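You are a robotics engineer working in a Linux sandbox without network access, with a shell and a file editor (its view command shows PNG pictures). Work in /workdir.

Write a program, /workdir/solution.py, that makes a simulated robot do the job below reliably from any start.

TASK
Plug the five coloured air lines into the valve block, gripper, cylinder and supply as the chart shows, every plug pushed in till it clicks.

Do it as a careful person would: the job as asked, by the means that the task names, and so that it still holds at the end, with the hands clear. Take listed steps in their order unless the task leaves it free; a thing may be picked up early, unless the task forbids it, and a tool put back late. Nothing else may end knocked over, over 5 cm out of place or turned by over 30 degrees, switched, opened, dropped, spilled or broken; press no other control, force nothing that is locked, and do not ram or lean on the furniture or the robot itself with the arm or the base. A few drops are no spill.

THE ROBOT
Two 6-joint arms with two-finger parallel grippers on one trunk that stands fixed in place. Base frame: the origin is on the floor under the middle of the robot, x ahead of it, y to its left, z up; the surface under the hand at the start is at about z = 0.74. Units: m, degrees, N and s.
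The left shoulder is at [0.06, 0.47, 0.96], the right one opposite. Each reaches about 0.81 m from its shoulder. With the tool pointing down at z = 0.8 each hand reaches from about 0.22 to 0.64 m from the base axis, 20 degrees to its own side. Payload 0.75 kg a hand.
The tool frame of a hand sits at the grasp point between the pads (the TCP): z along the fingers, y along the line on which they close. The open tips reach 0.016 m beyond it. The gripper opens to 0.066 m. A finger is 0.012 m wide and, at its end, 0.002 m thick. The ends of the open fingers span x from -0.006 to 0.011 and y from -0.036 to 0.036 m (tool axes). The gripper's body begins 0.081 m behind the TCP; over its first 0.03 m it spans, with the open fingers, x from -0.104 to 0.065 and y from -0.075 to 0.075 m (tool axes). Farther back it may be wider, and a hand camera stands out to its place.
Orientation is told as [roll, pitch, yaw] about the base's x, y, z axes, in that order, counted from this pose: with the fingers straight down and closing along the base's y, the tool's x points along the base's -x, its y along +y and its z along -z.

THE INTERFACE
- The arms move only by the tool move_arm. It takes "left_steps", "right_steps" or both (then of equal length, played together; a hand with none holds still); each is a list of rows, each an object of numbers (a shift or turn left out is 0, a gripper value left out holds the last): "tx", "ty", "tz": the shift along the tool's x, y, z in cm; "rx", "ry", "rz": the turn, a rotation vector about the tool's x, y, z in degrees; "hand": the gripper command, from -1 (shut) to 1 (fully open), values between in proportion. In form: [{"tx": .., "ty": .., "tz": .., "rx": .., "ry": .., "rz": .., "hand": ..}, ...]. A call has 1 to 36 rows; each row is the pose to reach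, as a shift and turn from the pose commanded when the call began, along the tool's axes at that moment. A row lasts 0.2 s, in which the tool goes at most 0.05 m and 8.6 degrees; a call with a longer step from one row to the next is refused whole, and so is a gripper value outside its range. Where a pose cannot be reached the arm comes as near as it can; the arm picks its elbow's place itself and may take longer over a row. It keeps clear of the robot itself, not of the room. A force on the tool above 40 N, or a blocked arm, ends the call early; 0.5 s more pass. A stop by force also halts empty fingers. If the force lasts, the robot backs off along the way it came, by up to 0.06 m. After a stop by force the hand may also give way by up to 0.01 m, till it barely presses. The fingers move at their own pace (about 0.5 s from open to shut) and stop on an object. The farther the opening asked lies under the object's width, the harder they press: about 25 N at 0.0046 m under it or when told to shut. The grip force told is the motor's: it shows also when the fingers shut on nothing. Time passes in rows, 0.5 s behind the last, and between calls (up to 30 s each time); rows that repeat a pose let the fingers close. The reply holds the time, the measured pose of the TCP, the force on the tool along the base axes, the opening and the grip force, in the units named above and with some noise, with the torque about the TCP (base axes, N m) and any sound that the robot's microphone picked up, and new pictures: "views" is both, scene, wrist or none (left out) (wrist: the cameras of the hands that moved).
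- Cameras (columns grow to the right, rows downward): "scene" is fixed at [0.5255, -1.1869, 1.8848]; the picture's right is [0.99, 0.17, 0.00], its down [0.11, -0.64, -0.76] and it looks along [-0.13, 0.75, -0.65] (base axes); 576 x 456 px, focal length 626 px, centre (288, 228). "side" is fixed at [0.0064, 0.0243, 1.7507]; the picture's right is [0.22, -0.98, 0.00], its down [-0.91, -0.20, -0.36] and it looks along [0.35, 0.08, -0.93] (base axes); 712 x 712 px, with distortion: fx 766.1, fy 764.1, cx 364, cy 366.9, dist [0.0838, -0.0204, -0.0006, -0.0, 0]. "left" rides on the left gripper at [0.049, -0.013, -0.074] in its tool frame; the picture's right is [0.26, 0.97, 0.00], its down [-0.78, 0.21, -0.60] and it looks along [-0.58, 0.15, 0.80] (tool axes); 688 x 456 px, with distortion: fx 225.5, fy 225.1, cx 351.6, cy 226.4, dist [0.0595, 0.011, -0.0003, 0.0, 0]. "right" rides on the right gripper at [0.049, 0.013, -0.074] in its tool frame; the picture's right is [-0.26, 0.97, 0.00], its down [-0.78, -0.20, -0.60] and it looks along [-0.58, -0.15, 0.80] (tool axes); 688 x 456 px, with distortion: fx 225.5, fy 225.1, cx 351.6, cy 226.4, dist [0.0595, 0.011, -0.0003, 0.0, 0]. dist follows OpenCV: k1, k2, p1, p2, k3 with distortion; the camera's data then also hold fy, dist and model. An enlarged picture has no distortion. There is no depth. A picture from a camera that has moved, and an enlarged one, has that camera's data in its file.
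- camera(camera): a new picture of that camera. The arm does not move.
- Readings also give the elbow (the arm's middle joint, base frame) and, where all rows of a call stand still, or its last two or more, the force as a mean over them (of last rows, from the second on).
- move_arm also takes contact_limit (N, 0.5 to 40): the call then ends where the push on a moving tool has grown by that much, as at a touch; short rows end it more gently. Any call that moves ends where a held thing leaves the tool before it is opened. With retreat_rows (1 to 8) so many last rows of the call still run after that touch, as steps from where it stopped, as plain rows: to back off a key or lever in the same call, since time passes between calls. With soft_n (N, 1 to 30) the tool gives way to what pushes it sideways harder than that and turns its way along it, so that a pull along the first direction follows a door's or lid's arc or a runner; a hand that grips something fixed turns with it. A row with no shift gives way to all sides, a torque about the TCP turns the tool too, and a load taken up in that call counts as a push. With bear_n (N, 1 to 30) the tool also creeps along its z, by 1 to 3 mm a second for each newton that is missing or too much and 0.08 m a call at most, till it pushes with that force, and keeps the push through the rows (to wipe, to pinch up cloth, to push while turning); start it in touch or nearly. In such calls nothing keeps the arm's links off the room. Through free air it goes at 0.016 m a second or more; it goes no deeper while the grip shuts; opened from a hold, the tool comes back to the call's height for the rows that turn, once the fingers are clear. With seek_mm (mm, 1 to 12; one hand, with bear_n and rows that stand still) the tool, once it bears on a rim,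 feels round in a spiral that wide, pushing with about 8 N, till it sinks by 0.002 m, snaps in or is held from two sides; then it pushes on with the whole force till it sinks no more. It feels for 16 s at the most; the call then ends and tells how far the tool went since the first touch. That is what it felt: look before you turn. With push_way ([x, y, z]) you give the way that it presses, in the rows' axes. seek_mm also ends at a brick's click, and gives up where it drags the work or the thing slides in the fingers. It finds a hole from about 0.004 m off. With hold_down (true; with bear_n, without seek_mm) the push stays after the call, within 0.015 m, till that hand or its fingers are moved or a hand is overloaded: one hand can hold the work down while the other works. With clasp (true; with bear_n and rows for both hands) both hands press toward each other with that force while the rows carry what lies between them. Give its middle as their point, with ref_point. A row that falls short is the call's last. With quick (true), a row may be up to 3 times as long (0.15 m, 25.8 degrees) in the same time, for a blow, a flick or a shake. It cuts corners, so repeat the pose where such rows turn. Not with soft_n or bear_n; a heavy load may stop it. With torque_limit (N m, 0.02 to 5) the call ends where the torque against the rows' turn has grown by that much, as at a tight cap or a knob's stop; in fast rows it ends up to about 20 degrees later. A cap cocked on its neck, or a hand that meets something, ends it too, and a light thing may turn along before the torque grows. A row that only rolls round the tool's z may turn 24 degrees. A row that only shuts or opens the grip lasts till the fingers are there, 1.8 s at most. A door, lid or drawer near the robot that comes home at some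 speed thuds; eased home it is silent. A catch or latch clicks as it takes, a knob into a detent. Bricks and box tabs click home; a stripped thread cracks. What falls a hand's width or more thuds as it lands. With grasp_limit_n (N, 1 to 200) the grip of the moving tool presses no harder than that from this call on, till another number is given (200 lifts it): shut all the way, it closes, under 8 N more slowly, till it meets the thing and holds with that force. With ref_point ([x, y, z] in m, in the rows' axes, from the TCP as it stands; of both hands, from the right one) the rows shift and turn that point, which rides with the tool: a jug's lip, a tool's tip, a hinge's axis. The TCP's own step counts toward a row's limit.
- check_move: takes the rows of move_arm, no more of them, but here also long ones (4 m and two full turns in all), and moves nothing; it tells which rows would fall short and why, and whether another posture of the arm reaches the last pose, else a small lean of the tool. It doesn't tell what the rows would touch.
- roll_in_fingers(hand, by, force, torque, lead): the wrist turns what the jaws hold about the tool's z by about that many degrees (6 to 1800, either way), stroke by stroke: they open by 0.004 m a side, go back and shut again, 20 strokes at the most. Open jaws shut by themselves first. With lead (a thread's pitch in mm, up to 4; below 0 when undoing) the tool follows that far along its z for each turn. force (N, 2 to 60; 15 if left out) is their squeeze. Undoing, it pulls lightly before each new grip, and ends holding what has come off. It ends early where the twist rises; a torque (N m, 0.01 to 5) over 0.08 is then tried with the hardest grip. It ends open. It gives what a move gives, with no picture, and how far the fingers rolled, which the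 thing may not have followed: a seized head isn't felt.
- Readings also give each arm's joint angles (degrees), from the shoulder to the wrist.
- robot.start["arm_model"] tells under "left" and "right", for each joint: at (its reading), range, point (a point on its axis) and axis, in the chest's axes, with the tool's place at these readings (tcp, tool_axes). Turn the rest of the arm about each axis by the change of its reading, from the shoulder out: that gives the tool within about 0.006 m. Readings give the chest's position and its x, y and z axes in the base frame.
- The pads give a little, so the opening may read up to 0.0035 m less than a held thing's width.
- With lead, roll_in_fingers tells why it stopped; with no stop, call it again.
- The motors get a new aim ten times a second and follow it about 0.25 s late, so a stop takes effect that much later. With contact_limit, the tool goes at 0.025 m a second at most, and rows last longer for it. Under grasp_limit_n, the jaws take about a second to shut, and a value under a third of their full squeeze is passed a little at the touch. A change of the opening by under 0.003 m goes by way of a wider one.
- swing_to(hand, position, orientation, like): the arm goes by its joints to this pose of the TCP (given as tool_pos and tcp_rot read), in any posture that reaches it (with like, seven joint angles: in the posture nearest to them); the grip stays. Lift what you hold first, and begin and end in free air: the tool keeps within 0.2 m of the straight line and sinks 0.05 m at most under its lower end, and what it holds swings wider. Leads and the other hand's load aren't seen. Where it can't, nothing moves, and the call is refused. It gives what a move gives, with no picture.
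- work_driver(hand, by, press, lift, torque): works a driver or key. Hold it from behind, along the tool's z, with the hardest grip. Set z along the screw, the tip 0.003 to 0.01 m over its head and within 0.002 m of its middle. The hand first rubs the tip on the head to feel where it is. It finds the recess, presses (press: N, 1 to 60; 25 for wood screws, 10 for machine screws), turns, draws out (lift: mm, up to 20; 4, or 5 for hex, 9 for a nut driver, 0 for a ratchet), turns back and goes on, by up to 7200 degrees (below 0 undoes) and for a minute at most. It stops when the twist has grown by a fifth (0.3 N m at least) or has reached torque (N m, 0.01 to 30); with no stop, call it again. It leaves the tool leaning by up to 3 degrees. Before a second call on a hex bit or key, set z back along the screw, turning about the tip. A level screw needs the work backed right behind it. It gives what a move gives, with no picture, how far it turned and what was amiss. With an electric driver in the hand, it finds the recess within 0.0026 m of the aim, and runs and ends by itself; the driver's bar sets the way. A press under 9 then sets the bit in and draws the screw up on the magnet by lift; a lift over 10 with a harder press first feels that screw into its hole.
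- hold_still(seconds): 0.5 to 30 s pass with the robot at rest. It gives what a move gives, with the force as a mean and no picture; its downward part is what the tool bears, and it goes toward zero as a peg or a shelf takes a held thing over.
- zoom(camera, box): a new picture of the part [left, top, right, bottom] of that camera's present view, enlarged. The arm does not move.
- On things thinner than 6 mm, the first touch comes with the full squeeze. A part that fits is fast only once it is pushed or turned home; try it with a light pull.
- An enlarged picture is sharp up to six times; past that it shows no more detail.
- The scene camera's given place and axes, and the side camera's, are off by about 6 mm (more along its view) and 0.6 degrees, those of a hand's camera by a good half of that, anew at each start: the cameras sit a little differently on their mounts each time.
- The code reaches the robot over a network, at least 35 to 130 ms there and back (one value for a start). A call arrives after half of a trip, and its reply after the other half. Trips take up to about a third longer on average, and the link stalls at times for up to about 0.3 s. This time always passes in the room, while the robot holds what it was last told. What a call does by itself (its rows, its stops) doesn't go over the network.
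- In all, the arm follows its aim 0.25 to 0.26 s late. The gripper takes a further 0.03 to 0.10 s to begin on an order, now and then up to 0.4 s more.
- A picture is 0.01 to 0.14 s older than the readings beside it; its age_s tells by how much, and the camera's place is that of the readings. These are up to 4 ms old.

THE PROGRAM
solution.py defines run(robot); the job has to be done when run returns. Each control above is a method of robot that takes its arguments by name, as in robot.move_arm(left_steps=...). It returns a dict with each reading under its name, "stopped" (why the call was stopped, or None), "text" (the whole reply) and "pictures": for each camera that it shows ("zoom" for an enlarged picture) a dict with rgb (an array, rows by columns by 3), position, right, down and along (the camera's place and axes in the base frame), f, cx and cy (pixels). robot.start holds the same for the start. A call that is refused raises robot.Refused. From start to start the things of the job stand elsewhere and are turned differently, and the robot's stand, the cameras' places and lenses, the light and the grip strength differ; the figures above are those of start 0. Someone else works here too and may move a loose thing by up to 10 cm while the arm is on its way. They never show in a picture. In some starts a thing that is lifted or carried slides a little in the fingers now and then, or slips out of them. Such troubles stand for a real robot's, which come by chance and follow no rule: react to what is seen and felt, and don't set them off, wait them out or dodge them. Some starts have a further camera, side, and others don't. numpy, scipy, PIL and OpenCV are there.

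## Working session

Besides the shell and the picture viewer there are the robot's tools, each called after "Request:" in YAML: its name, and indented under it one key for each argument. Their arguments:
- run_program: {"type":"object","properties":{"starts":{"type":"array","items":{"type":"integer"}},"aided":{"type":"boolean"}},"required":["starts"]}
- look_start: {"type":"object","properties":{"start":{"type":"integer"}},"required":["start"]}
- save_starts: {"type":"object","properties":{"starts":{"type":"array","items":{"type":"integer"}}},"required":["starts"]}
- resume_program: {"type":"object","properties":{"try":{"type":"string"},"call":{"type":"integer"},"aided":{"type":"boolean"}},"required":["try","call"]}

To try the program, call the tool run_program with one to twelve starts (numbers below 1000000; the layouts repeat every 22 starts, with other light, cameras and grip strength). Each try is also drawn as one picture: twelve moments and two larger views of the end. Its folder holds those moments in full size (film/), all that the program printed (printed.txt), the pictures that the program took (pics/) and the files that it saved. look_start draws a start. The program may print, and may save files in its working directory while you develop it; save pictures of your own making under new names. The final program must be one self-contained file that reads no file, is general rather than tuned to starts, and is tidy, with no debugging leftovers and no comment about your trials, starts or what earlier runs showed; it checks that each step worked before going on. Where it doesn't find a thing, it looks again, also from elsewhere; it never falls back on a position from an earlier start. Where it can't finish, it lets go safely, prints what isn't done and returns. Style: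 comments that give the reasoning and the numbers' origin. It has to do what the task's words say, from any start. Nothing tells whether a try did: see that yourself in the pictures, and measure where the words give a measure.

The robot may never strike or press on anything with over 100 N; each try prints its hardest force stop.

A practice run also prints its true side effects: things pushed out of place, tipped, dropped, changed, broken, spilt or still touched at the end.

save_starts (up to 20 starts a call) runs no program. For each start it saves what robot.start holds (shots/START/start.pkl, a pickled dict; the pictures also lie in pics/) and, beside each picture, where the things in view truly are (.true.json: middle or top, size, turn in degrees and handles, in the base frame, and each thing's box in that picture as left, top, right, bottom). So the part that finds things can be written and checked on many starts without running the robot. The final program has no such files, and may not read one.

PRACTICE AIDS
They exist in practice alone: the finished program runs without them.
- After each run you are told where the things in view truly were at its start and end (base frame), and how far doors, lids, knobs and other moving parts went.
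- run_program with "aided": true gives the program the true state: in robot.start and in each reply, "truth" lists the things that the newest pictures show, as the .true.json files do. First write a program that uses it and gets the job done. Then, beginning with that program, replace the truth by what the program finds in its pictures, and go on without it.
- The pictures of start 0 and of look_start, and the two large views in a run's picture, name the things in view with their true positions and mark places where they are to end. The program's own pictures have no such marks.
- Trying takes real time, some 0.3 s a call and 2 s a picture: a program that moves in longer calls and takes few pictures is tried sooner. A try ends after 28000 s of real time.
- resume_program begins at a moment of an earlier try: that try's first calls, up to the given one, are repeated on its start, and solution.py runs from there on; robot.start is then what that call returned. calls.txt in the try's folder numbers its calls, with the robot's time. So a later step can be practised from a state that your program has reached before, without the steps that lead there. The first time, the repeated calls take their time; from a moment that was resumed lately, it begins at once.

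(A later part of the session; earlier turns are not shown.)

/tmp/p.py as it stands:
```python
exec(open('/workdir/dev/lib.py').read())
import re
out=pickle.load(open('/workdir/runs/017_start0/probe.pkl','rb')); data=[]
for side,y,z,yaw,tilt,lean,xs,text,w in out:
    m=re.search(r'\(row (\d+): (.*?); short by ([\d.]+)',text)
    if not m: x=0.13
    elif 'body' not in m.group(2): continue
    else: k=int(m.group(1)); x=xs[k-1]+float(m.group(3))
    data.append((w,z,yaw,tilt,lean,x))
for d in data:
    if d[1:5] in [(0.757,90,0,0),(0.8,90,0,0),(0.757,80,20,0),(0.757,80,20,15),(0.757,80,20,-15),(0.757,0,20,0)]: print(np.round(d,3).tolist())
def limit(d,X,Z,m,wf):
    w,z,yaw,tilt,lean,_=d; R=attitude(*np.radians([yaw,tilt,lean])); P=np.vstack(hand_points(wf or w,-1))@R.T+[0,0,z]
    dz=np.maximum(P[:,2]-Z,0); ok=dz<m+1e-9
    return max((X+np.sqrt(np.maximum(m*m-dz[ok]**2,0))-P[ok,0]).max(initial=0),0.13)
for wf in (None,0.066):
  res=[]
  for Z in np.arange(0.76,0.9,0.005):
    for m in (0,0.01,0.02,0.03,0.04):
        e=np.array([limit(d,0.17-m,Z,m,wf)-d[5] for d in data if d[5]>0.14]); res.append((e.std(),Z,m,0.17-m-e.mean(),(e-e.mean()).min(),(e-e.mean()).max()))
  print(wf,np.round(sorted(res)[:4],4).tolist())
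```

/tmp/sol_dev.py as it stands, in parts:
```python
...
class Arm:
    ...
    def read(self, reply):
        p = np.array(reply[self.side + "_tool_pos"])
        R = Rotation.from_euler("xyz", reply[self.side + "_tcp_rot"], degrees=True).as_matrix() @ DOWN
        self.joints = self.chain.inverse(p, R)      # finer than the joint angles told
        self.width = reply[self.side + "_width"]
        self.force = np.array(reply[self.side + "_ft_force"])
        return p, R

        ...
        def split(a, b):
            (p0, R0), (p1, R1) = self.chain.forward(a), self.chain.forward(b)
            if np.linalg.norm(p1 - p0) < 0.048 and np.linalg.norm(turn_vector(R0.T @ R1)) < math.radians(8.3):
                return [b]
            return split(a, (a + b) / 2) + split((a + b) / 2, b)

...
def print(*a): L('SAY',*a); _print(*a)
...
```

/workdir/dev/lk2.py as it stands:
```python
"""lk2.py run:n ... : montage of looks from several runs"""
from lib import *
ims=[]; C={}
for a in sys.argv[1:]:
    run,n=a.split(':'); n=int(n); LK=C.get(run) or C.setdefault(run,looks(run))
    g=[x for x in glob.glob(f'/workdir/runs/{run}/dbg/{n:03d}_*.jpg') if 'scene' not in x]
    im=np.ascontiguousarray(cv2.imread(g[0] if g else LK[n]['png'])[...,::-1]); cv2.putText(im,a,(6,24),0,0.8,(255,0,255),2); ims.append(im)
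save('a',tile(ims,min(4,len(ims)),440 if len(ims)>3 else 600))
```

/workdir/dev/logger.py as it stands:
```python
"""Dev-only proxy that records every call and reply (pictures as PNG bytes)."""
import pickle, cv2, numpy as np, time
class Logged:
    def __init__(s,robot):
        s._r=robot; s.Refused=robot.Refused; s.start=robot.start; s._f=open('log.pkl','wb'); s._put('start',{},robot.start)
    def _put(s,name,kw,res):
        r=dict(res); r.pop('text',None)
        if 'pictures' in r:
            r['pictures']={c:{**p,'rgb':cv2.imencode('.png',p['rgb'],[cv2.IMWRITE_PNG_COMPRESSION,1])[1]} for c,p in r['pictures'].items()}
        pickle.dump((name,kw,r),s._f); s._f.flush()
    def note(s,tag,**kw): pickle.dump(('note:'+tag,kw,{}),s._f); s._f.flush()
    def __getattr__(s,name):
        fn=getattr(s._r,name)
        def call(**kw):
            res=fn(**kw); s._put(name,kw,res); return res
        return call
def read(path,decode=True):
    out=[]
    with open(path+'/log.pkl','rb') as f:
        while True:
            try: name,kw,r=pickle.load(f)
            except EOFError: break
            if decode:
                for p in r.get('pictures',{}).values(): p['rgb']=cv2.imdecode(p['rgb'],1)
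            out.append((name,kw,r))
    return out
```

```bash
cd /workdir/dev; cat >> /tmp/p.py <<'E'
print()
for d in data:
    e=limit(d,0.1563,0.815,0.02,None)-d[5]
    if abs(e)>0.004: print(np.round(d,3).tolist(),round(e*1e3,1))
print(len(data))
E
python3 /tmp/p.py | tail -n +18
```

```text
[0.022, 0.757, 90.0, 0.0, 0.0, 0.249] -5.7
[0.022, 0.82, 79.0, 11.0, -23.0, 0.219] -4.8
[0.022, 0.82, -59.0, 5.0, 8.0, 0.207] -4.1
[0.022, 0.8, 36.0, 30.0, 26.0, 0.213] 24.9
[0.022, 0.82, -5.0, 33.0, -4.0, 0.202] -7.0
[0.022, 0.82, -32.0, 15.0, 11.0, 0.209] -5.0
[0.022, 0.755, 96.0, 25.0, 17.0, 0.218] -4.7
[0.022, 0.775, 22.0, 31.0, 13.0, 0.268] 5.0
[0.022, 0.755, -77.0, 14.0, -10.0, 0.224] 6.6
[0.022, 0.82, 76.0, 29.0, 5.0, 0.206] -4.2
[0.022, 0.82, 7.0, 10.0, 26.0, 0.194] -5.0
[0.022, 0.82, 61.0, 11.0, -6.0, 0.208] -4.4
[0.022, 0.82, 33.0, 27.0, 1.0, 0.209] -6.1
[0.022, 0.755, 37.0, 17.0, -7.0, 0.259] 5.5
[0.066, 0.757, 90.0, 0.0, 0.0, 0.249] -5.7
[0.066, 0.775, -56.0, 28.0, -3.0, 0.25] 5.1
[0.014, 0.757, 90.0, 0.0, 0.0, 0.249] -5.7
[0.014, 0.775, -6.0, 9.0, -16.0, 0.236] 5.6
[0.014, 0.775, 94.0, 28.0, 6.0, 0.202] 5.0
68
```

```bash
cd /workdir/dev; cat > /tmp/p.py <<'E'
exec(open('/workdir/dev/lib.py').read())
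import re
rows=[]
g=lambda s:[list(map(float,x.split())) for x in re.findall(r'\[([-\d. ]+)\]',s[10:])]
for f in sorted(glob.glob('../runs/014_start*/log.txt')):
    L=open(f).read().split('\n'); mv=None
    for i,l in enumerate(L):
        if ' MOVE ' in l: mv=l
        if mv and 'grip 0.00' in l and 'settle' in L[i-1]:
            F=g(L[i-1])[1][2]; z=float(l.split('tip z')[1].split()[0]); a=g(mv); side=mv.split('MOVE')[1].split()[2]
            if z<12: rows.append((int(f.split('start')[1].split('/')[0]),side=='left',*a[1],a[2][0],F,z,*a[0]))
A=np.array(rows,float); C=A[A[:,5]>11]
t,l,w=np.radians(C[:,2]),np.radians(C[:,3]),C[:,4]
X=np.c_[np.ones(len(C)),np.sin(t)*np.cos(l),np.abs(np.sin(l)),C[:,5]-5]; y=C[:,6]-w/2*np.abs(np.sin(l))
c=np.linalg.lstsq(X,y,rcond=None)[0]; print(c,(y-X@c).std(),len(C))
r=y-X@c
for s in np.unique(C[:,0]):
    for side in (1,0):
        m=(C[:,0]==s)&(C[:,1]==side); print(int(s),'LR'[1-side],r[m].round(1))
N=A[A[:,5]<=8]; t,l,w=np.radians(N[:,2]),np.radians(N[:,3]),N[:,4]
print('no contact',np.sort(N[:,6]-w/2*np.abs(np.sin(l))-np.c_[np.ones(len(N)),np.sin(t)*np.cos(l),np.abs(np.sin(l)),0*t]@c).round(1))
E
python3 /tmp/p.py; sed -n '/^\[338 /,/^\[346 /p;/^\[371 /,/^\[380 /p' ../runs/014_start11/log.txt | sed -E 's/ +/ /g' | cut -c1-150; grep -h "grip 0.00" ../runs/014_start*/log.txt | awk '{print $(NF>0?0:0)}' | sed -E 's/.*-> ([0-9.]+) .*/\1/' | sort -n | uniq -c | awk '{printf "%s:%s ",$2,$1}'
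```

```text
[ 1.35  7.77 -4.09  0.01] 0.6852447014269767 49
0 L [ 0.4 -0.2 -0.6 -0.3 -0.3 -0.6 -0.7 -0.7 -0.4 -0.6]
0 R [0.4 0.3]
1 L [-0.6 -0.2]
1 R [-0.8  1.4 -0.3 -0.4  0.7 -0.4  0.7]
2 L [-0.3  0.4  0.4  0.1  0.5  1. ]
2 R [-0.6 -0.6]
3 L [-1.4  0.3]
3 R [-0.2 -0.2]
4 L [-1.  -0.5]
4 R [-0.2 -0.3]
6 L [-0.1  2.   1. ]
6 R []
7 L [-0.3  1.1  0. ]
7 R [-0.2]
11 L [ 1.2 -0.2  1.4 -0.1]
11 R [-0.]
no contact [-2.9 -2.4 -2.2 -2.1 -1.8 -1.7 -1.7 -1.5 -1.5 -1.4 -1.3 -1.3 -1.3 -1.2 -1.2 -1.2 -1.1 -1.1 -1.  -1.  -0.9 -0.9 -0.8 -0.7 -0.5 -0.4 -0.4 -0.4 -0.3 -0.1  0.2  0.3  0.3
  0.3  0.8  1.2  1.5  3.1  5.5  5.5  5.7  5.8  5.8  5.8  6.1  6.1  6.4  6.9  8.3]
[338 458] scene [331, 333, 336, 338] yel:SS430 gre:LL435 blu:SS420 red:SS430 bla:SS385
[338 458] MOVE green plug left [-44.1 -12.2] 90 t/l [ 28. -20.] w/a [22. -7.] -> OPEN cpu 0.24
[340 464] hover like 0.96 share 0.90 moved [-0.6 1.7 -0.6] [ 0.6 -0.5 -1. ] vs truth [ 9.1 -3.4 -0.6]
[341 465] settle [-0.5 1. -0.8] F [ 2.3 -2.4 3.5]
[344 469] STOP stopped in row 2 (left hand): the force on the tool passed its limit at 47 N (the readings are from after the stop); the commanded pose
[344 469] SAY Trying again, as the arm was stopped: stopped in row 2 (left hand): the force on the tool passed its limit at 47 N (the readings are fro
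[354 482] scene [347, 349, 352, 354] yel:SS430 gre:LL435 blu:SS420 red:SS435 bla:SS385
[354 482] MOVE green plug left [-43.8 -12. ] 90 t/l [ 28. -20.] w/a [22. -7.] -> OPEN cpu 0.26
[357 490] hover like 0.95 share 0.90 moved [-0.9 2.1 -0.6] [ 0.6 -0.5 -1.1] vs truth [ 9.1 -2.8 -0.6]
[358 491] settle [-0.3 0.4 -0.5] F [ 1.3 -1.5 3.3]
[361 495] STOP stopped in row 2 (left hand): the force on the tool passed its limit at 42 N (the readings are from after the stop); the commanded pose
[361 495] SAY Trying again, as the arm was stopped: stopped in row 2 (left hand): the force on the tool passed its limit at 42 N (the readings are fro
[371 508] scene [364, 366, 369, 371] yel:SS430 gre:LL435 blu:SS420 red:SS430 bla:SS385
[371 508] scene [364, 366, 369, 371] yel:SS430 gre:LL435 blu:SS420 red:SS430 bla:SS385
[371 508] MOVE green hose left [-43.4 -57.2] 85 t/l [ 5. -12.] w/a [14. 0.] -> [-105. -215.] cpu 0.31
[371 508] MOVE green hose left [-43.4 -57.2] 85 t/l [ 5. -12.] w/a [14. 0.] -> [-105. -215.] cpu 0.31
[374 516] hose moved [-0.5 0. 0. ] 3.00
[374 516] hose moved [-0.5 0. 0. ] 3.00
[375 517] settle [ 0.6 0.3 -0.5] F [-10.2 5.2 5.1]
[375 517] settle [ 0.6 0.3 -0.5] F [-10.2 5.2 5.1]
[379 521] STOP stopped in row 2 (left hand): the force on the tool passed its limit at 42 N (the readings are from after the stop); the commanded pose
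[379 521] STOP stopped in row 2 (left hand): the force on the tool passed its limit at 42 N (the readings are from after the stop); the commanded pose
[379 521] SAY Trying again, as the arm was stopped: stopped in row 2 (left hand): the force on the tool passed its limit at 42 N (the readings are fro
[379 521] SAY Trying again, as the arm was stopped: stopped in row 2 (left hand): the force on the tool passed its limit at 42 N (the readings are fro
[389 534] scene [382, 384, 387, 389] yel:SS430 gre:LL430 blu:SS420 red:SS435 bla:SS385
[389 534] scene [382, 384, 387, 389] yel:SS430 gre:LL430 blu:SS420 red:SS435 bla:SS385
[389 534] MOVE green hose left [-43.4 -72.2] 85 t/l [ 5. -12.] w/a [14. 0.] -> [-120. -230.] cpu 0.29
[389 534] MOVE green hose left [-43.4 -72.2] 85 t/l [ 5. -12.] w/a [14. 0.] -> [-120. -230.] cpu 0.29
[392 542] hose moved [-1.5 0.1 0. ] 0.00
[392 542] hose moved [-1.5 0.1 0. ] 0.00
[393 543] settle [ 1.3 -0.4 1.3] F [-6.4 4.3 4.5]
[393 543] settle [ 1.3 -0.4 1.3] F [-6.4 4.3 4.5]
[397 548] STOP stopped in row 2 (left hand): the force on the tool passed its limit at 40 N (the readings are from after the stop); the commanded pose
[397 548] STOP stopped in row 2 (left hand): the force on the tool passed its limit at 40 N (the readings are from after the stop); the commanded pose
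[397 548] SAY Trying again, as the arm was stopped: stopped in row 2 (left hand): the force on the tool passed its limit at 40 N (the readings are fro
[397 548] SAY Trying again, as the arm was stopped: stopped in row 2 (left hand): the force on the tool passed its limit at 40 N (the readings are fro
[407 561] scene [400, 402, 405, 407] yel:SS430 gre:LL435 blu:SS420 red:SS435 bla:SS385
[407 561] scene [400, 402, 405, 407] yel:SS430 gre:LL435 blu:SS420 red:SS435 bla:SS385
[407 561] MOVE green hose left [ -45.1 -102. ] -90 t/l [20. 12.] w/a [14. 0.] -> [-150. -260.] cpu 0.26
[407 561] MOVE green hose left [ -45.1 -102. ] -90 t/l [20. 12.] w/a [14. 0.] -> [-150. -260.] cpu 0.26
[410 569] hose moved [0.5 0. 0. ] 0.00
[410 569] hose moved [0.5 0. 0. ] 0.00
[411 570] settle [ 0.4 -1.3 -0.1] F [-8.6 4.3 3.5]
[411 570] settle [ 0.4 -1.3 -0.1] F [-8.6 4.3 3.5]
[415 574] STOP stopped in row 2 (left hand): the force on the tool passed its limit at 42 N (the readings are from after the stop); the commanded pose
[415 574] STOP stopped in row 2 (left hand): the force on the tool passed its limit at 42 N (the readings are from after the stop); the commanded pose
[415 574] SAY Trying again, as the arm was stopped: stopped in row 2 (left hand): the force on the tool passed its limit at 42 N (the readings are fro
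[415 574] SAY Trying again, as the arm was stopped: stopped in row 2 (left hand): the force on the tool passed its limit at 42 N (the readings are fro
[425 587] scene [418, 420, 423, 425] yel:SS430 gre:LL435 blu:SS420 red:SS435 bla:SS385
[425 587] scene [418, 420, 423, 425] yel:SS430 gre:LL435 blu:SS420 red:SS435 bla:SS385
[425 587] MOVE green hose left [ -46.8 -161.4] 73 t/l [ 5. -12.] w/a [14. 0.] -> [-165. -320.] cpu 0.27
[425 587] MOVE green hose left [ -46.8 -161.4] 73 t/l [ 5. -12.] w/a [14. 0.] -> [-165. -320.] cpu 0.27
[428 594] hose moved [0. 0. 0.] 0.00
[428 594] hose moved [0. 0. 0.] 0.00
[430 597] settle [ 1.5 -0.8 -1. ] F [ 13.9 -13.1 -5.2]
[430 597] settle [ 1.5 -0.8 -1. ] F [ 13.9 -13.1 -5.2]
[434 601] settle [ 1.7 -2.7 4. ] F [ 1.3 -2.3 12.2]
[434 601] settle [ 1.7 -2.7 4. ] F [ 1.3 -2.3 12.2]
[435 602] grip 0.00 -> 2.70 tip z 4.13 F [ 3.9 -5.7 15.4]
[435 602] grip 0.00 -> 2.70 tip z 4.13 F [ 3.9 -5.7 15.4]
[439 612] grip 14.00 -> 6.20 tip z 3.48 F [ 2.6 13.9 4.8]
[439 612] grip 14.00 -> 6.20 tip z 3.48 F [ 2.6 13.9 4.8]
[441 618] grip 20.00 -> 7.30 tip z 7.15 F [4.3 2.5 2.4]
[441 618] grip 20.00 -> 7.30 tip z 7.15 F [4.3 2.5 2.4]
[451 631] scene [444, 446, 449, 451] yel:SS430 gre:LL430 blu:SS420 red:SS430 bla:SS300
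[451 631] scene [444, 446, 449, 451] yel:SS430 gre:LL430 blu:SS420 red:SS430 bla:SS300
[451 631] MOVE green plug left [ -71.9 -159.1] 65 t/l [20. 0.] w/a [22. -3.] -> OPEN cpu 0.25
[451 631] MOVE green plug left [ -71.9 -159.1] 65 t/l [20. 0.] w/a [22. -3.] -> OPEN cpu 0.25
[454 638] hover like 0.95 share 0.91 moved [ 0.4 1.6 -0.3] [ 0.4 -0.1 1.1] vs truth [ 9. -4.2 -0.3]
[454 638] hover like 0.95 share 0.91 moved [ 0.4 1.6 -0.3] [ 0.4 -0.1 1.1] vs truth [ 9. -4.2 -0.3]
[456 640] settle [ 0.9 1.3 -2.9] F [ 14. -14.3 -5.6]
[456 640] settle [ 0.9 1.3 -2.9] F [ 14. -14.3 -5.6]
[460 645] settle [-1.1 -2.7 1.5] F [ 1.2 -6.5 11.4]
[460 645] settle [-1.1 -2.7 1.5] F [ 1.2 -6.5 11.4]
[461 646] grip 0.00 -> 13.10 tip z 4.00 F [ 1.1 -5.3 9.8]
[461 646] grip 0.00 -> 13.10 tip z 4.00 F [ 1.1 -5.3 9.8]
[463 647] hold share 0.76 [ 1.9 0.2 -12.7] [ 0. 20.9 -0.2] vs truth [ 8.4 -6.2 0.4]
[463 647] hold share 0.76 [ 1.9 0.2 -12.7] [ 0. 20.9 -0.2] vs truth [ 8.4 -6.2 0.4]
[466 652] hold share 0.78 [ 2. 0.2 -12.7] [ 0.1 20.9 -0.3] vs truth [ 7.1 -4.5 1.1]
[466 652] hold share 0.78 [ 2. 0.2 -12.7] [ 0.1 20.9 -0.3] vs truth [ 7.1 -4.5 1.1]
[466 652] port OPEN fit 0.96 [0.5 1.1 0.2]
[466 652] port OPEN fit 0.96 [0.5 1.1 0.2]
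[470 656] settle [-0.8 1. -0.6] F [10.6 -6.4 -7.3]
[470 656] settle [-0.8 1. -0.6] F [10.6 -6.4 -7.3]
[470 656] push from [-4.8 1. -0.6] [0.4 0.1 0.1]
[470 656] push from [-4.8 1. -0.6] [0.4 0.1 0.1]
[471 657] at [-0.3 -1.3 1.3] F [-13.7 8.2 5.7] w 13.10
[471 657] at [-0.3 -1.3 1.3] F [-13.7 8.2 5.7] w 13.10
[472 657] at [ 2.5 -1.5 1.5] F [-20.1 9.1 7.9] w 13.10
[472 657] at [ 2.5 -1.5 1.5] F [-20.1 9.1 7.9] w 13.10
[473 658] heard snap
[473 658] heard snap
[473 658] at [ 6.9 -1.2 1.4] F [-22.2 7.2 7.5] w 13.10
[473 658] at [ 6.9 -1.2 1.4] F [-22.2 7.2 7.5] w 13.10
[473 658] pushed True
[473 658] pushed True
[475 660] grip 24.00 -> 23.90 tip z 37.62 F [-0.5 0. -0.4]
[475 660] grip 24.00 -> 23.90 tip z 37.62 F [-0.5 0. -0.4]
[485 672] scene [478, 480, 483, 485] yel:SS435 gre:SL435 blu:SS415 red:SS435 bla:SS300
[485 672] scene [478, 480, 483, 485] yel:SS435 gre:SL435 blu:SS415 red:SS435 bla:SS300
[485 672] MOVE green plug right [-105.5 -486.1] -85 t/l [12. 20.] w/a [22. 1.] -> [-210. -350.] cpu 0.25
[485 672] MOVE green plug right [-105.5 -486.1] -85 t/l [12. 20.] w/a [22. 1.] -> [-210. -350.] cpu 0.25
[487 678] hover like 0.90 share 0.85 moved [-0. -0.3 -0.1] [ 1.2 0.1 -0. ] vs truth [ 6. -4.7 -0.1]
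[487 678] hover like 0.90 share 0.85 moved [-0. -0.3 -0.1] [ 1.2 0.1 -0. ] vs truth [ 6. -4.7 -0.1]
[488 680] settle [1.6 0.4 1. ] F [-7.7 -6.7 3.9]
[488 680] settle [1.6 0.4 1. ] F [-7.7 -6.7 3.9]
[492 684] settle [0.8 1.5 2.2] F [-3.3 -3.2 14. ]
[492 684] settle [0.8 1.5 2.2] F [-3.3 -3.2 14. ]
[493 685] grip 0.00 -> 13.70 tip z 5.31 F [-5.1 -4. 11.9]
[493 685] grip 0.00 -> 13.70 tip z 5.31 F [-5.1 -4. 11.9]
[497 691] grip 22.00 -> 21.70 tip z 8.69 F [-2.1 -5.9 4.2]
[497 691] grip 22.00 -> 21.70 tip z 8.69 F [-2.1 -5.9 4.2]
[507 704] scene [500, 502, 505, 507] yel:SS435 gre:SL430 blu:SS420 red:SS430 bla:SS305
[507 704] scene [500, 502, 505, 507] yel:SS435 gre:SL430 blu:SS420 red:SS430 bla:SS305
[507 704] MOVE green plug left [-200.8 -426.6] -90 t/l [28. 20.] w/a [22. -3.] -> B cpu 0.18
[507 704] MOVE green plug left [-200.8 -426.6] -90 t/l [28. 20.] w/a [22. -3.] -> B cpu 0.18
[509 709] hover like 0.87 share 0.69 moved [ 1.5 -0.9 -0.7] [ 1. -0.3 -0.4] vs truth [ 7.8 -4. -1.7]
[509 709] hover like 0.87 share 0.69 moved [ 1.5 -0.9 -0.7] [ 1. -0.3 -0.4] vs truth [ 7.8 -4. -1.7]
[510 710] settle [-1.3 0.9 -2.1] F [-5.9 15.9 3.9]
[510 710] settle [-1.3 0.9 -2.1] F [-5.9 15.9 3.9]
[514 714] settle [ 1.9 -0.6 2.7] F [-2.2 7.8 9.8]
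[514 714] settle [ 1.9 -0.6 2.7] F [-2.2 7.8 9.8]
[515 715] grip 0.00 -> 13.10 tip z 5.16 F [-3.1 8.8 10. ]
[515 715] grip 0.00 -> 13.10 tip z 5.16 F [-3.1 8.8 10. ]
[517 717] hold share 0.81 [ -3. 0.3 -13.8] [-0.3 31.5 0.2] vs truth [ 7.3 -4. -1.2]
[517 717] hold share 0.81 [ -3. 0.3 -13.8] [-0.3 31.5 0.2] vs truth [ 7.3 -4. -1.2]
[520 722] hold share 0.82 [ -3.3 0.5 -13.5] [-0.5 32.2 0.2] vs truth [ 8. -4. 0.5]
[520 722] hold share 0.82 [ -3.3 0.5 -13.5] [-0.5 32.2 0.2] vs truth [ 8. -4. 0.5]
[520 722] port B fit 0.95 [0.2 1.5 0.2]
[520 722] port B fit 0.95 [0.2 1.5 0.2]
[521 723] settle [ 0.1 -0.8 -0.1] F [-10.5 11.2 3.8]
[521 723] settle [ 0.1 -0.8 -0.1] F [-10.5 11.2 3.8]
[521 723] push from [-3.9 -0.8 -0.1] [-0.2 0.1 -0.1]
[521 723] push from [-3.9 -0.8 -0.1] [-0.2 0.1 -0.1]
[522 724] at [ 0.1 -1.3 -0.6] F [-11.9 12.3 3.7] w 13.10
[522 724] at [ 0.1 -1.3 -0.6] F [-11.9 12.3 3.7] w 13.10
[523 725] at [ 0.7 -2.1 -0.8] F [-19.8 17.2 6.2] w 13.10
[523 725] at [ 0.7 -2.1 -0.8] F [-19.8 17.2 6.2] w 13.10
[524 726] at [ 1.2 -3.1 -0.8] F [-30.7 21.4 8.7] w 13.00
[524 726] at [ 1.2 -3.1 -0.8] F [-30.7 21.4 8.7] w 13.00
[524 726] pushed False
[524 726] pushed False
[528 729] hold share 0.83 [ -3.4 0.4 -13.6] [-0.4 31.1 -0.4] vs truth [ 8.5 -4.6 -0.2]
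[528 729] hold share 0.83 [ -3.4 0.4 -13.6] [-0.4 31.1 -0.4] vs truth [ 8.5 -4.6 -0.2]
[528 729] port B fit 0.95 [0.2 1.5 0.2]
[528 729] port B fit 0.95 [0.2 1.5 0.2]
[529 730] settle [-0.9 -0.8 0.2] F [-11.4 11.7 2.4]
[529 730] settle [-0.9 -0.8 0.2] F [-11.4 11.7 2.4]
[529 730] push from [-4.9 -0.8 0.2] [0. 0.1 0.1]
[529 730] push from [-4.9 -0.8 0.2] [0. 0.1 0.1]
[530 731] at [ 0.1 -0.3 0.1] F [-13.5 12.9 3.8] w 13.00
[530 731] at [ 0.1 -0.3 0.1] F [-13.5 12.9 3.8] w 13.00
[531 732] at [ 3.6 -0.6 0.1] F [-19.8 14.3 5.9] w 13.00
[531 732] at [ 3.6 -0.6 0.1] F [-19.8 14.3 5.9] w 13.00
[532 732] at [ 5.1 -1. 0. ] F [-22.9 14.2 7.3] w 13.00
[532 732] at [ 5.1 -1. 0. ] F [-22.9 14.2 7.3] w 13.00
[533 733] heard snap
[533 733] heard snap
[533 733] at [ 8.9 -1.2 -0.3] F [-24.4 15.9 5. ] w 13.00
[533 733] at [ 8.9 -1.2 -0.3] F [-24.4 15.9 5. ] w 13.00
[533 733] pushed True
[533 733] pushed True
[535 735] grip 24.00 -> 23.80 tip z 39.66 F [-3.8 4.9 0.1]
[535 735] grip 24.00 -> 23.80 tip z 39.66 F [-3.8 4.9 0.1]
[545 747] scene [538, 540, 543, 545] yel:SS435 gre:SS425 blu:SS415 red:SS430 bla:SS330
[545 747] scene [538, 540, 543, 545] yel:SS435 gre:SS425 blu:SS415 red:SS430 bla:SS330
[546 750] SAY All ten plugs have clicked in and show in their ports.
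[546 750] SAY All ten plugs have clicked in and show in their ports.
[546 750] end; real 1773.00 cpu 57.37 MB 358 began 22:30
[546 750] end; real 1773.00 cpu 57.37 MB 358 began 22:30
0.00:24 0.10:7 0.20:4 0.30:1 1.60:1 1.80:1 1.90:2 2.00:2 2.20:2 2.40:1 2.50:2 2.60:3 2.70:2 2.80:3 2.90:3 3.00:1 3.10:4 3.20:1 3.40:1 4.10:1 5.30:1 7.00:1 7.90:1 8.00:1 8.30:1 11.00:1 11.80:1 12.60:2 12.70:5 12.80:6 12.90:12 13.00:15 13.10:10 13.20:13 13.30:6 13.40:3 13.50:4 13.60:2 13.70:5 13.80:3 13.90:1 14.60:1 18.50:1 18.60:1 23.80:1 26.20:1 27.40:1 
```

```bash
cd /workdir; cat > dev/seg.sh <<'E'
#!/bin/bash
# seg.sh run from to : log lines between my call numbers, compact
awk -v a=$2 -v b=$3 '{n=$0; sub(/^\[ */,"",n); n+=0; if(n>=a&&n<=b) print}' /workdir/runs/$1/log.txt | sed -E 's/^\[ *([0-9]+) +[0-9]+\]/\1/; s/\(the readings.*//; s/ +/ /g; s/\[ /[/g; s/ \]/]/g; s/ cpu.*//; s/ w [0-9.]+$//' | cut -c1-130
E
chmod +x dev/seg.sh; dev/seg.sh 014_start7 256 306 | grep -v "hold share" | head -48; dev/seg.sh 014_start4 368 382| head -30
```

```text
258 port C fit 0.95 [0. -0.3 0.]
259 settle [0.2 0.3 -0.4] F [-9.1 -8. 2.]
259 push from [-3.8 0.3 -0.4] [-0.1 0.3 -0.1]
260 at [0.9 -0.2 -0.8] F [-10.5 -8.7 2.6]
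261 at [3.6 -0.4 -0.7] F [-16.3 -9.9 4.2]
262 at [5.8 -0.2 -0.7] F [-23.1 -11. 7.6]
263 at [7. -0.5 -1.1] F [-27.7 -13. 6.6]
264 at [7. -0.4 -1.1] F [-27.9 -11.3 7.5]
265 at [7.2 -0.4 -1.3] F [-31.7 -10.4 9.6]
266 STOP stopped in row 1 (right hand): the force on the tool passed its limit at 40 N 
266 at [6.7 -0.2 -1.] F [1.6 2.6 4.]
266 pushed False
270 port C fit 0.95 [-0.2 0. -0.1]
272 settle [0. -0.6 -0.8] F [0.8 2.1 2.8]
272 push from [-4. -0.6 -0.8] [0.2 0.3 -0.]
273 at [0.6 1.5 0.6] F [-10.5 -8.8 2.8]
274 at [3.7 -0.3 -0.4] F [-15.4 -10.3 2.1]
275 at [5.9 -0.4 -0.5] F [-22.4 -12.4 5.]
276 at [7.4 -0.4 -0.5] F [-26.7 -12.7 4.1]
277 at [7.5 -0.4 -0.6] F [-30.1 -13.2 5.8]
278 at [7.6 -0.4 -0.6] F [-31.4 -13. 6.6]
279 at [7.8 -0.4 -0.6] F [-30.6 -9.6 9.2]
279 pushed False
283 port C fit 0.95 [0. 0. 0.]
284 settle [1.1 0.4 1.3] F [-9. -7.8 1.]
284 push from [-2.9 0.4 1.3] [0.3 -0.1 0.]
285 at [0.8 0.5 0.] F [-9.6 -8.3 2.4]
286 at [3.3 -0.4 -1.4] F [-16.4 -9.3 1.3]
287 at [5.9 -0.2 -1.5] F [-18.3 -8.4 3.1]
288 at [7.2 -0.1 -1.4] F [-19.5 -7.6 3.9]
289 at [7.3 -0.1 -1.6] F [-28.9 -12.5 4.7]
290 at [7.4 -0.1 -1.6] F [-31.4 -12.4 6.4]
291 at [7.5 -0.1 -1.7] F [-31.4 -10.2 6.5]
291 pushed False
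295 port C fit 0.95 [-0.2 0.3 -0.1]
296 settle [-0.1 1.1 0.4] F [-8.8 -5.5 4.1]
296 push from [-4.1 1.1 0.4] [0.3 -0.1 0.]
297 at [0.8 0.8 -0.8] F [-10.8 -9.2 2.9]
298 at [1.4 2.3 -1.8] F [-17.4 -9.6 4.9]
299 at [1.8 2.4 -2.2] F [-24.3 -10.5 7.3]
299 pushed False
306 grip 22.00 -> 22.00 tip z 5.51 F [1.6 2.1 4.3]
306 SAY Trying again, as the red plug did not click into C.
368 hold share 0.73 [-2. 0.1 -13.9] [-0.1 34.6 0.5] vs truth [0.5 -1.1 -0.3]
371 hold share 0.83 [-0.2 0.2 -12.9] [-0.1 52.5 1.] vs truth [3.1 1.3 1.8]
371 port B fit 0.95 [0.7 1.3 0.5]
373 hold share 0.71 [-3.5 0.3 -11.4] [-0.1 34.7 0.6] vs truth [-0.1 1.8 0.4]
373 port B fit 0.47 None
375 hold share 0.70 [1.5 0.3 -14.6] [-0.1 55.6 1.2] vs truth [5.4 1.6 1.6]
375 port B fit 0.95 [0.7 1.6 0.5]
377 hold share 0.75 [-3.5 0.3 -11.2] [0. 35. 0.4] vs truth [-0.3 1.5 0.5]
377 port B fit 0.06 None
382 grip 22.00 -> 22.00 tip z 7.27 F [-2.1 2.2 -0.3]
382 SAY Trying again, as the green plug did not click into B.
```

```bash
cd /workdir/dev; ./seg.sh 014_start7 247 295 | grep -E "hold|hover|grip"; python3 lk2.py 014_start7:258 014_start7:270 014_start7:283 014_start7:295 014_start4:368 014_start4:371 014_start4:373 014_start4:375
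```

```text
250 hover like 0.85 share 0.42 moved [2.4 4.3 -0.] [-1. 0. -0.3] vs truth [-0.9 2.6 -0.]
253 grip 0.00 -> 13.00 tip z 4.55 F [-5.1 -8.4 6.1]
255 hold share 0.63 [-11.5 -0.4 -8.3] [0.3 22.8 0.6] vs truth [-0.8 -3.8 0.5]
258 hold share 0.89 [-11.8 -0.4 -8.5] [0.3 21.7 -0.8] vs truth [-0.4 -2.1 -0.]
270 hold share 0.89 [-11.6 -0.4 -8.7] [0.3 21.4 -1.9] vs truth [-0.4 -2.1 0.4]
283 hold share 0.89 [-11.5 -0.3 -8.9] [0.2 21. -2.5] vs truth [0.4 -2. -0.3]
295 hold share 0.89 [-11.3 -0.3 -9.1] [0.2 21.8 -2.2] vs truth [-0.2 -3. -0.1]
```

View /workdir/v/a.png

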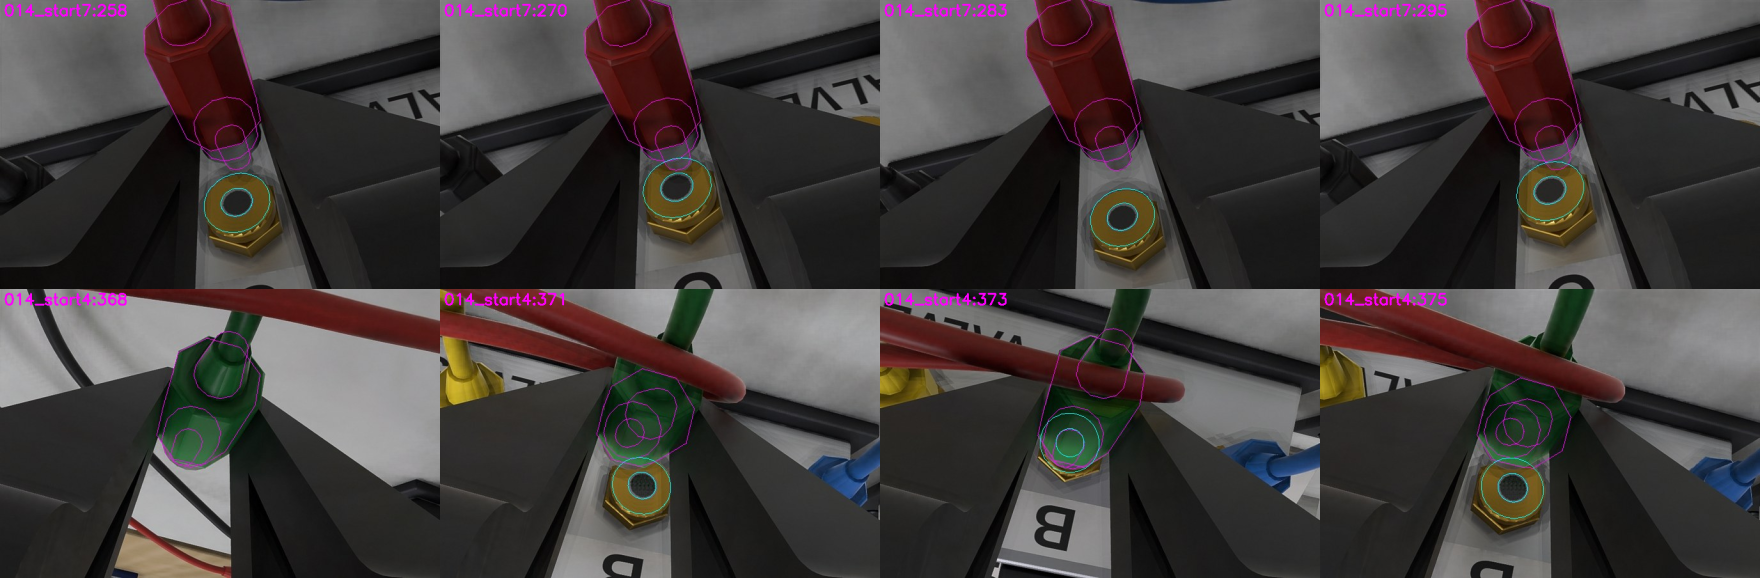

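```bash
cd /workdir; dev/seg.sh 014_start7 44 64 | grep -E "MOVE|snap|push|grip"; sed -n '58,62p' runs/014_start7/calls.txt; cat > dev/x_pull.py <<'E'
def run(robot):
    side=sys.argv_side
E
cat > solution.py <<'E'
import numpy as np
from scipy.spatial.transform import Rotation
def run(robot):
    s=robot.start
    side='left' if s['left_width']<0.02 else 'right'
    R=Rotation.from_euler('xyz',s[side+'_tcp_rot'],degrees=True).as_matrix()@np.diag([-1.,1,-1])
    p0=np.array(s[side+'_tool_pos']); col=None
    for k in range(26):
        d=np.array([-0.1,0,0])@R
        r=robot.move_arm(**{side+'_steps':[dict(tx=d[0],ty=d[1],tz=d[2])]*2},views='wrist')
        T=[t for t in r['truth'] if 'plug' in t['name'] and t['centre'][2]>0.77]
        print(k,np.round((np.array(r[side+'_tool_pos'])-p0)*1e3,1),r[side+'_ft_force'],r.get('heard'),[t['centre'] for t in T])
        if r.get('heard'): break
E
```

```text
44 MOVE green plug right [-111.3 -387.7] -104 t/l [20. 0.] w/a [22. -3.] -> B
50 grip 0.00 -> 13.00 tip z 2.52 F [-0.5 0.3 10.1]
57 push from [-2.6 -0.4 0.3] [-0.4 0.3 -0.2]
61 heard snap
61 pushed True
63 grip 24.00 -> 24.10 tip z 35.09 F [4.4 6.5 -1.]
58 99.3 s move_arm
59 100.1 s move_arm
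60 100.9 s move_arm
61 101.7 s move_arm
62 102.5 s move_arm
```

Request:
resume_program:
  try: "014_start7"
  call: 62
  aided: true

```text
start 7: the program ran to its end; ended at 115 s after 13 calls; force stops 0; side effects: al green hose b is still touched; picture: runs/018_start7/film.png
truly, at the start (base frame, m): red air line middle [0.279, -0.186, 0.744]; red hose plug middle [0.318, 0.047, 0.747], turned -18.0 degrees; red hose plug middle [0.248, -0.421, 0.747], turned -12.0 degrees; blue air line middle [0.281, -0.12, 0.743]; blue hose plug middle [0.29, 0.11, 0.747], turned -25.0 degrees; blue hose plug middle [0.298, -0.354, 0.747], turned -10.0 degrees; yellow air line middle [0.325, -0.018, 0.743]; yellow hose plug middle [0.334, 0.219, 0.747], turned -11.0 degrees; yellow hose plug middle [0.315, -0.255, 0.747], turned -10.0 degrees; black air line middle [0.463, -0.096, 0.743]; black hose plug middle [0.466, 0.141, 0.747], turned -5.0 degrees; black hose plug middle [0.459, -0.334, 0.747], turned -5.0 degrees; green air line middle [0.413, 0.038, 0.743]; green hose plug middle [0.399, 0.275, 0.747], turned 2.0 degrees; green hose plug middle [0.391, -0.196, 0.747], turned -19.0 degrees; model forearm middle [0.441, -0.694, 0.922], turned to 120.0 degrees (shut 0.0, open 120.0)
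truly, at the end (base frame, m): red air line middle [0.279, -0.186, 0.744]; red hose plug middle [0.318, 0.047, 0.747], turned -20.0 degrees; red hose plug middle [0.248, -0.421, 0.747], turned -12.0 degrees; blue air line middle [0.281, -0.12, 0.743]; blue hose plug middle [0.29, 0.11, 0.747], turned -25.0 degrees; blue hose plug middle [0.298, -0.354, 0.747], turned -10.0 degrees; yellow air line middle [0.325, -0.018, 0.743]; yellow hose plug middle [0.334, 0.219, 0.747], turned -11.0 degrees; yellow hose plug middle [0.315, -0.255, 0.747], turned -10.0 degrees; black air line middle [0.463, -0.096, 0.743]; black hose plug middle [0.466, 0.141, 0.747], turned -5.0 degrees; black hose plug middle [0.459, -0.334, 0.747], turned -5.0 degrees; green air line middle [0.379, 0.09, 0.749]; green hose plug middle [0.401, 0.314, 0.747], turned -11.0 degrees; green hose plug middle [0.48, -0.058, 0.779], turned 157.0 degrees; air line chart middle [0.69, -0.018, 0.873], turned -86.0 degrees
truly, parts that move: model forearm turns from 0 (shut) to 120 (open) degrees: 120 at the start, 120 to 120 on the way, 120 at the end
0 [0. 0. 0.] [4.6, 4.4, -2.6] None [[0.488, -0.058, 0.779]]
1 [ 0.   0.  -0.1] [9.7, 10.9, -2.1] None [[0.488, -0.058, 0.779]]
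2 [ 0.  -0.1 -0.2] [10.9, 12.0, -1.4] None [[0.488, -0.058, 0.779]]
3 [-0.1 -0.2 -0.1] [12.3, 13.3, -4.0] None [[0.488, -0.058, 0.779]]
4 [-0.1 -0.2 -0.1] [14.8, 14.2, -3.9] None [[0.488, -0.058, 0.779]]
5 [-0.1 -0.3 -0.1] [15.5, 15.7, -3.1] None [[0.488, -0.058, 0.779]]
6 [-0.1 -0.5 -0.1] [17.4, 17.3, -4.8] None [[0.488, -0.058, 0.779]]
7 [-0.1 -0.5 -0.1] [18.3, 17.9, -5.3] None [[0.488, -0.058, 0.779]]
8 [-0.2 -0.4 -0.1] [19.9, 19.0, -6.6] None [[0.488, -0.058, 0.779]]
9 [-1.  -0.9 -0.1] [20.6, 19.2, -6.3] None [[0.488, -0.059, 0.779]]
10 [-1.5 -0.6 -0.2] [20.6, 19.1, -5.8] None [[0.487, -0.059, 0.779]]
11 [-2.4 -0.8 -0.3] [20.9, 19.5, -6.3] None [[0.486, -0.059, 0.779]]
12 [-7.7 -0.3 -0.5] [10.7, 10.9, -2.7] pop [[0.481, -0.058, 0.779]]
```

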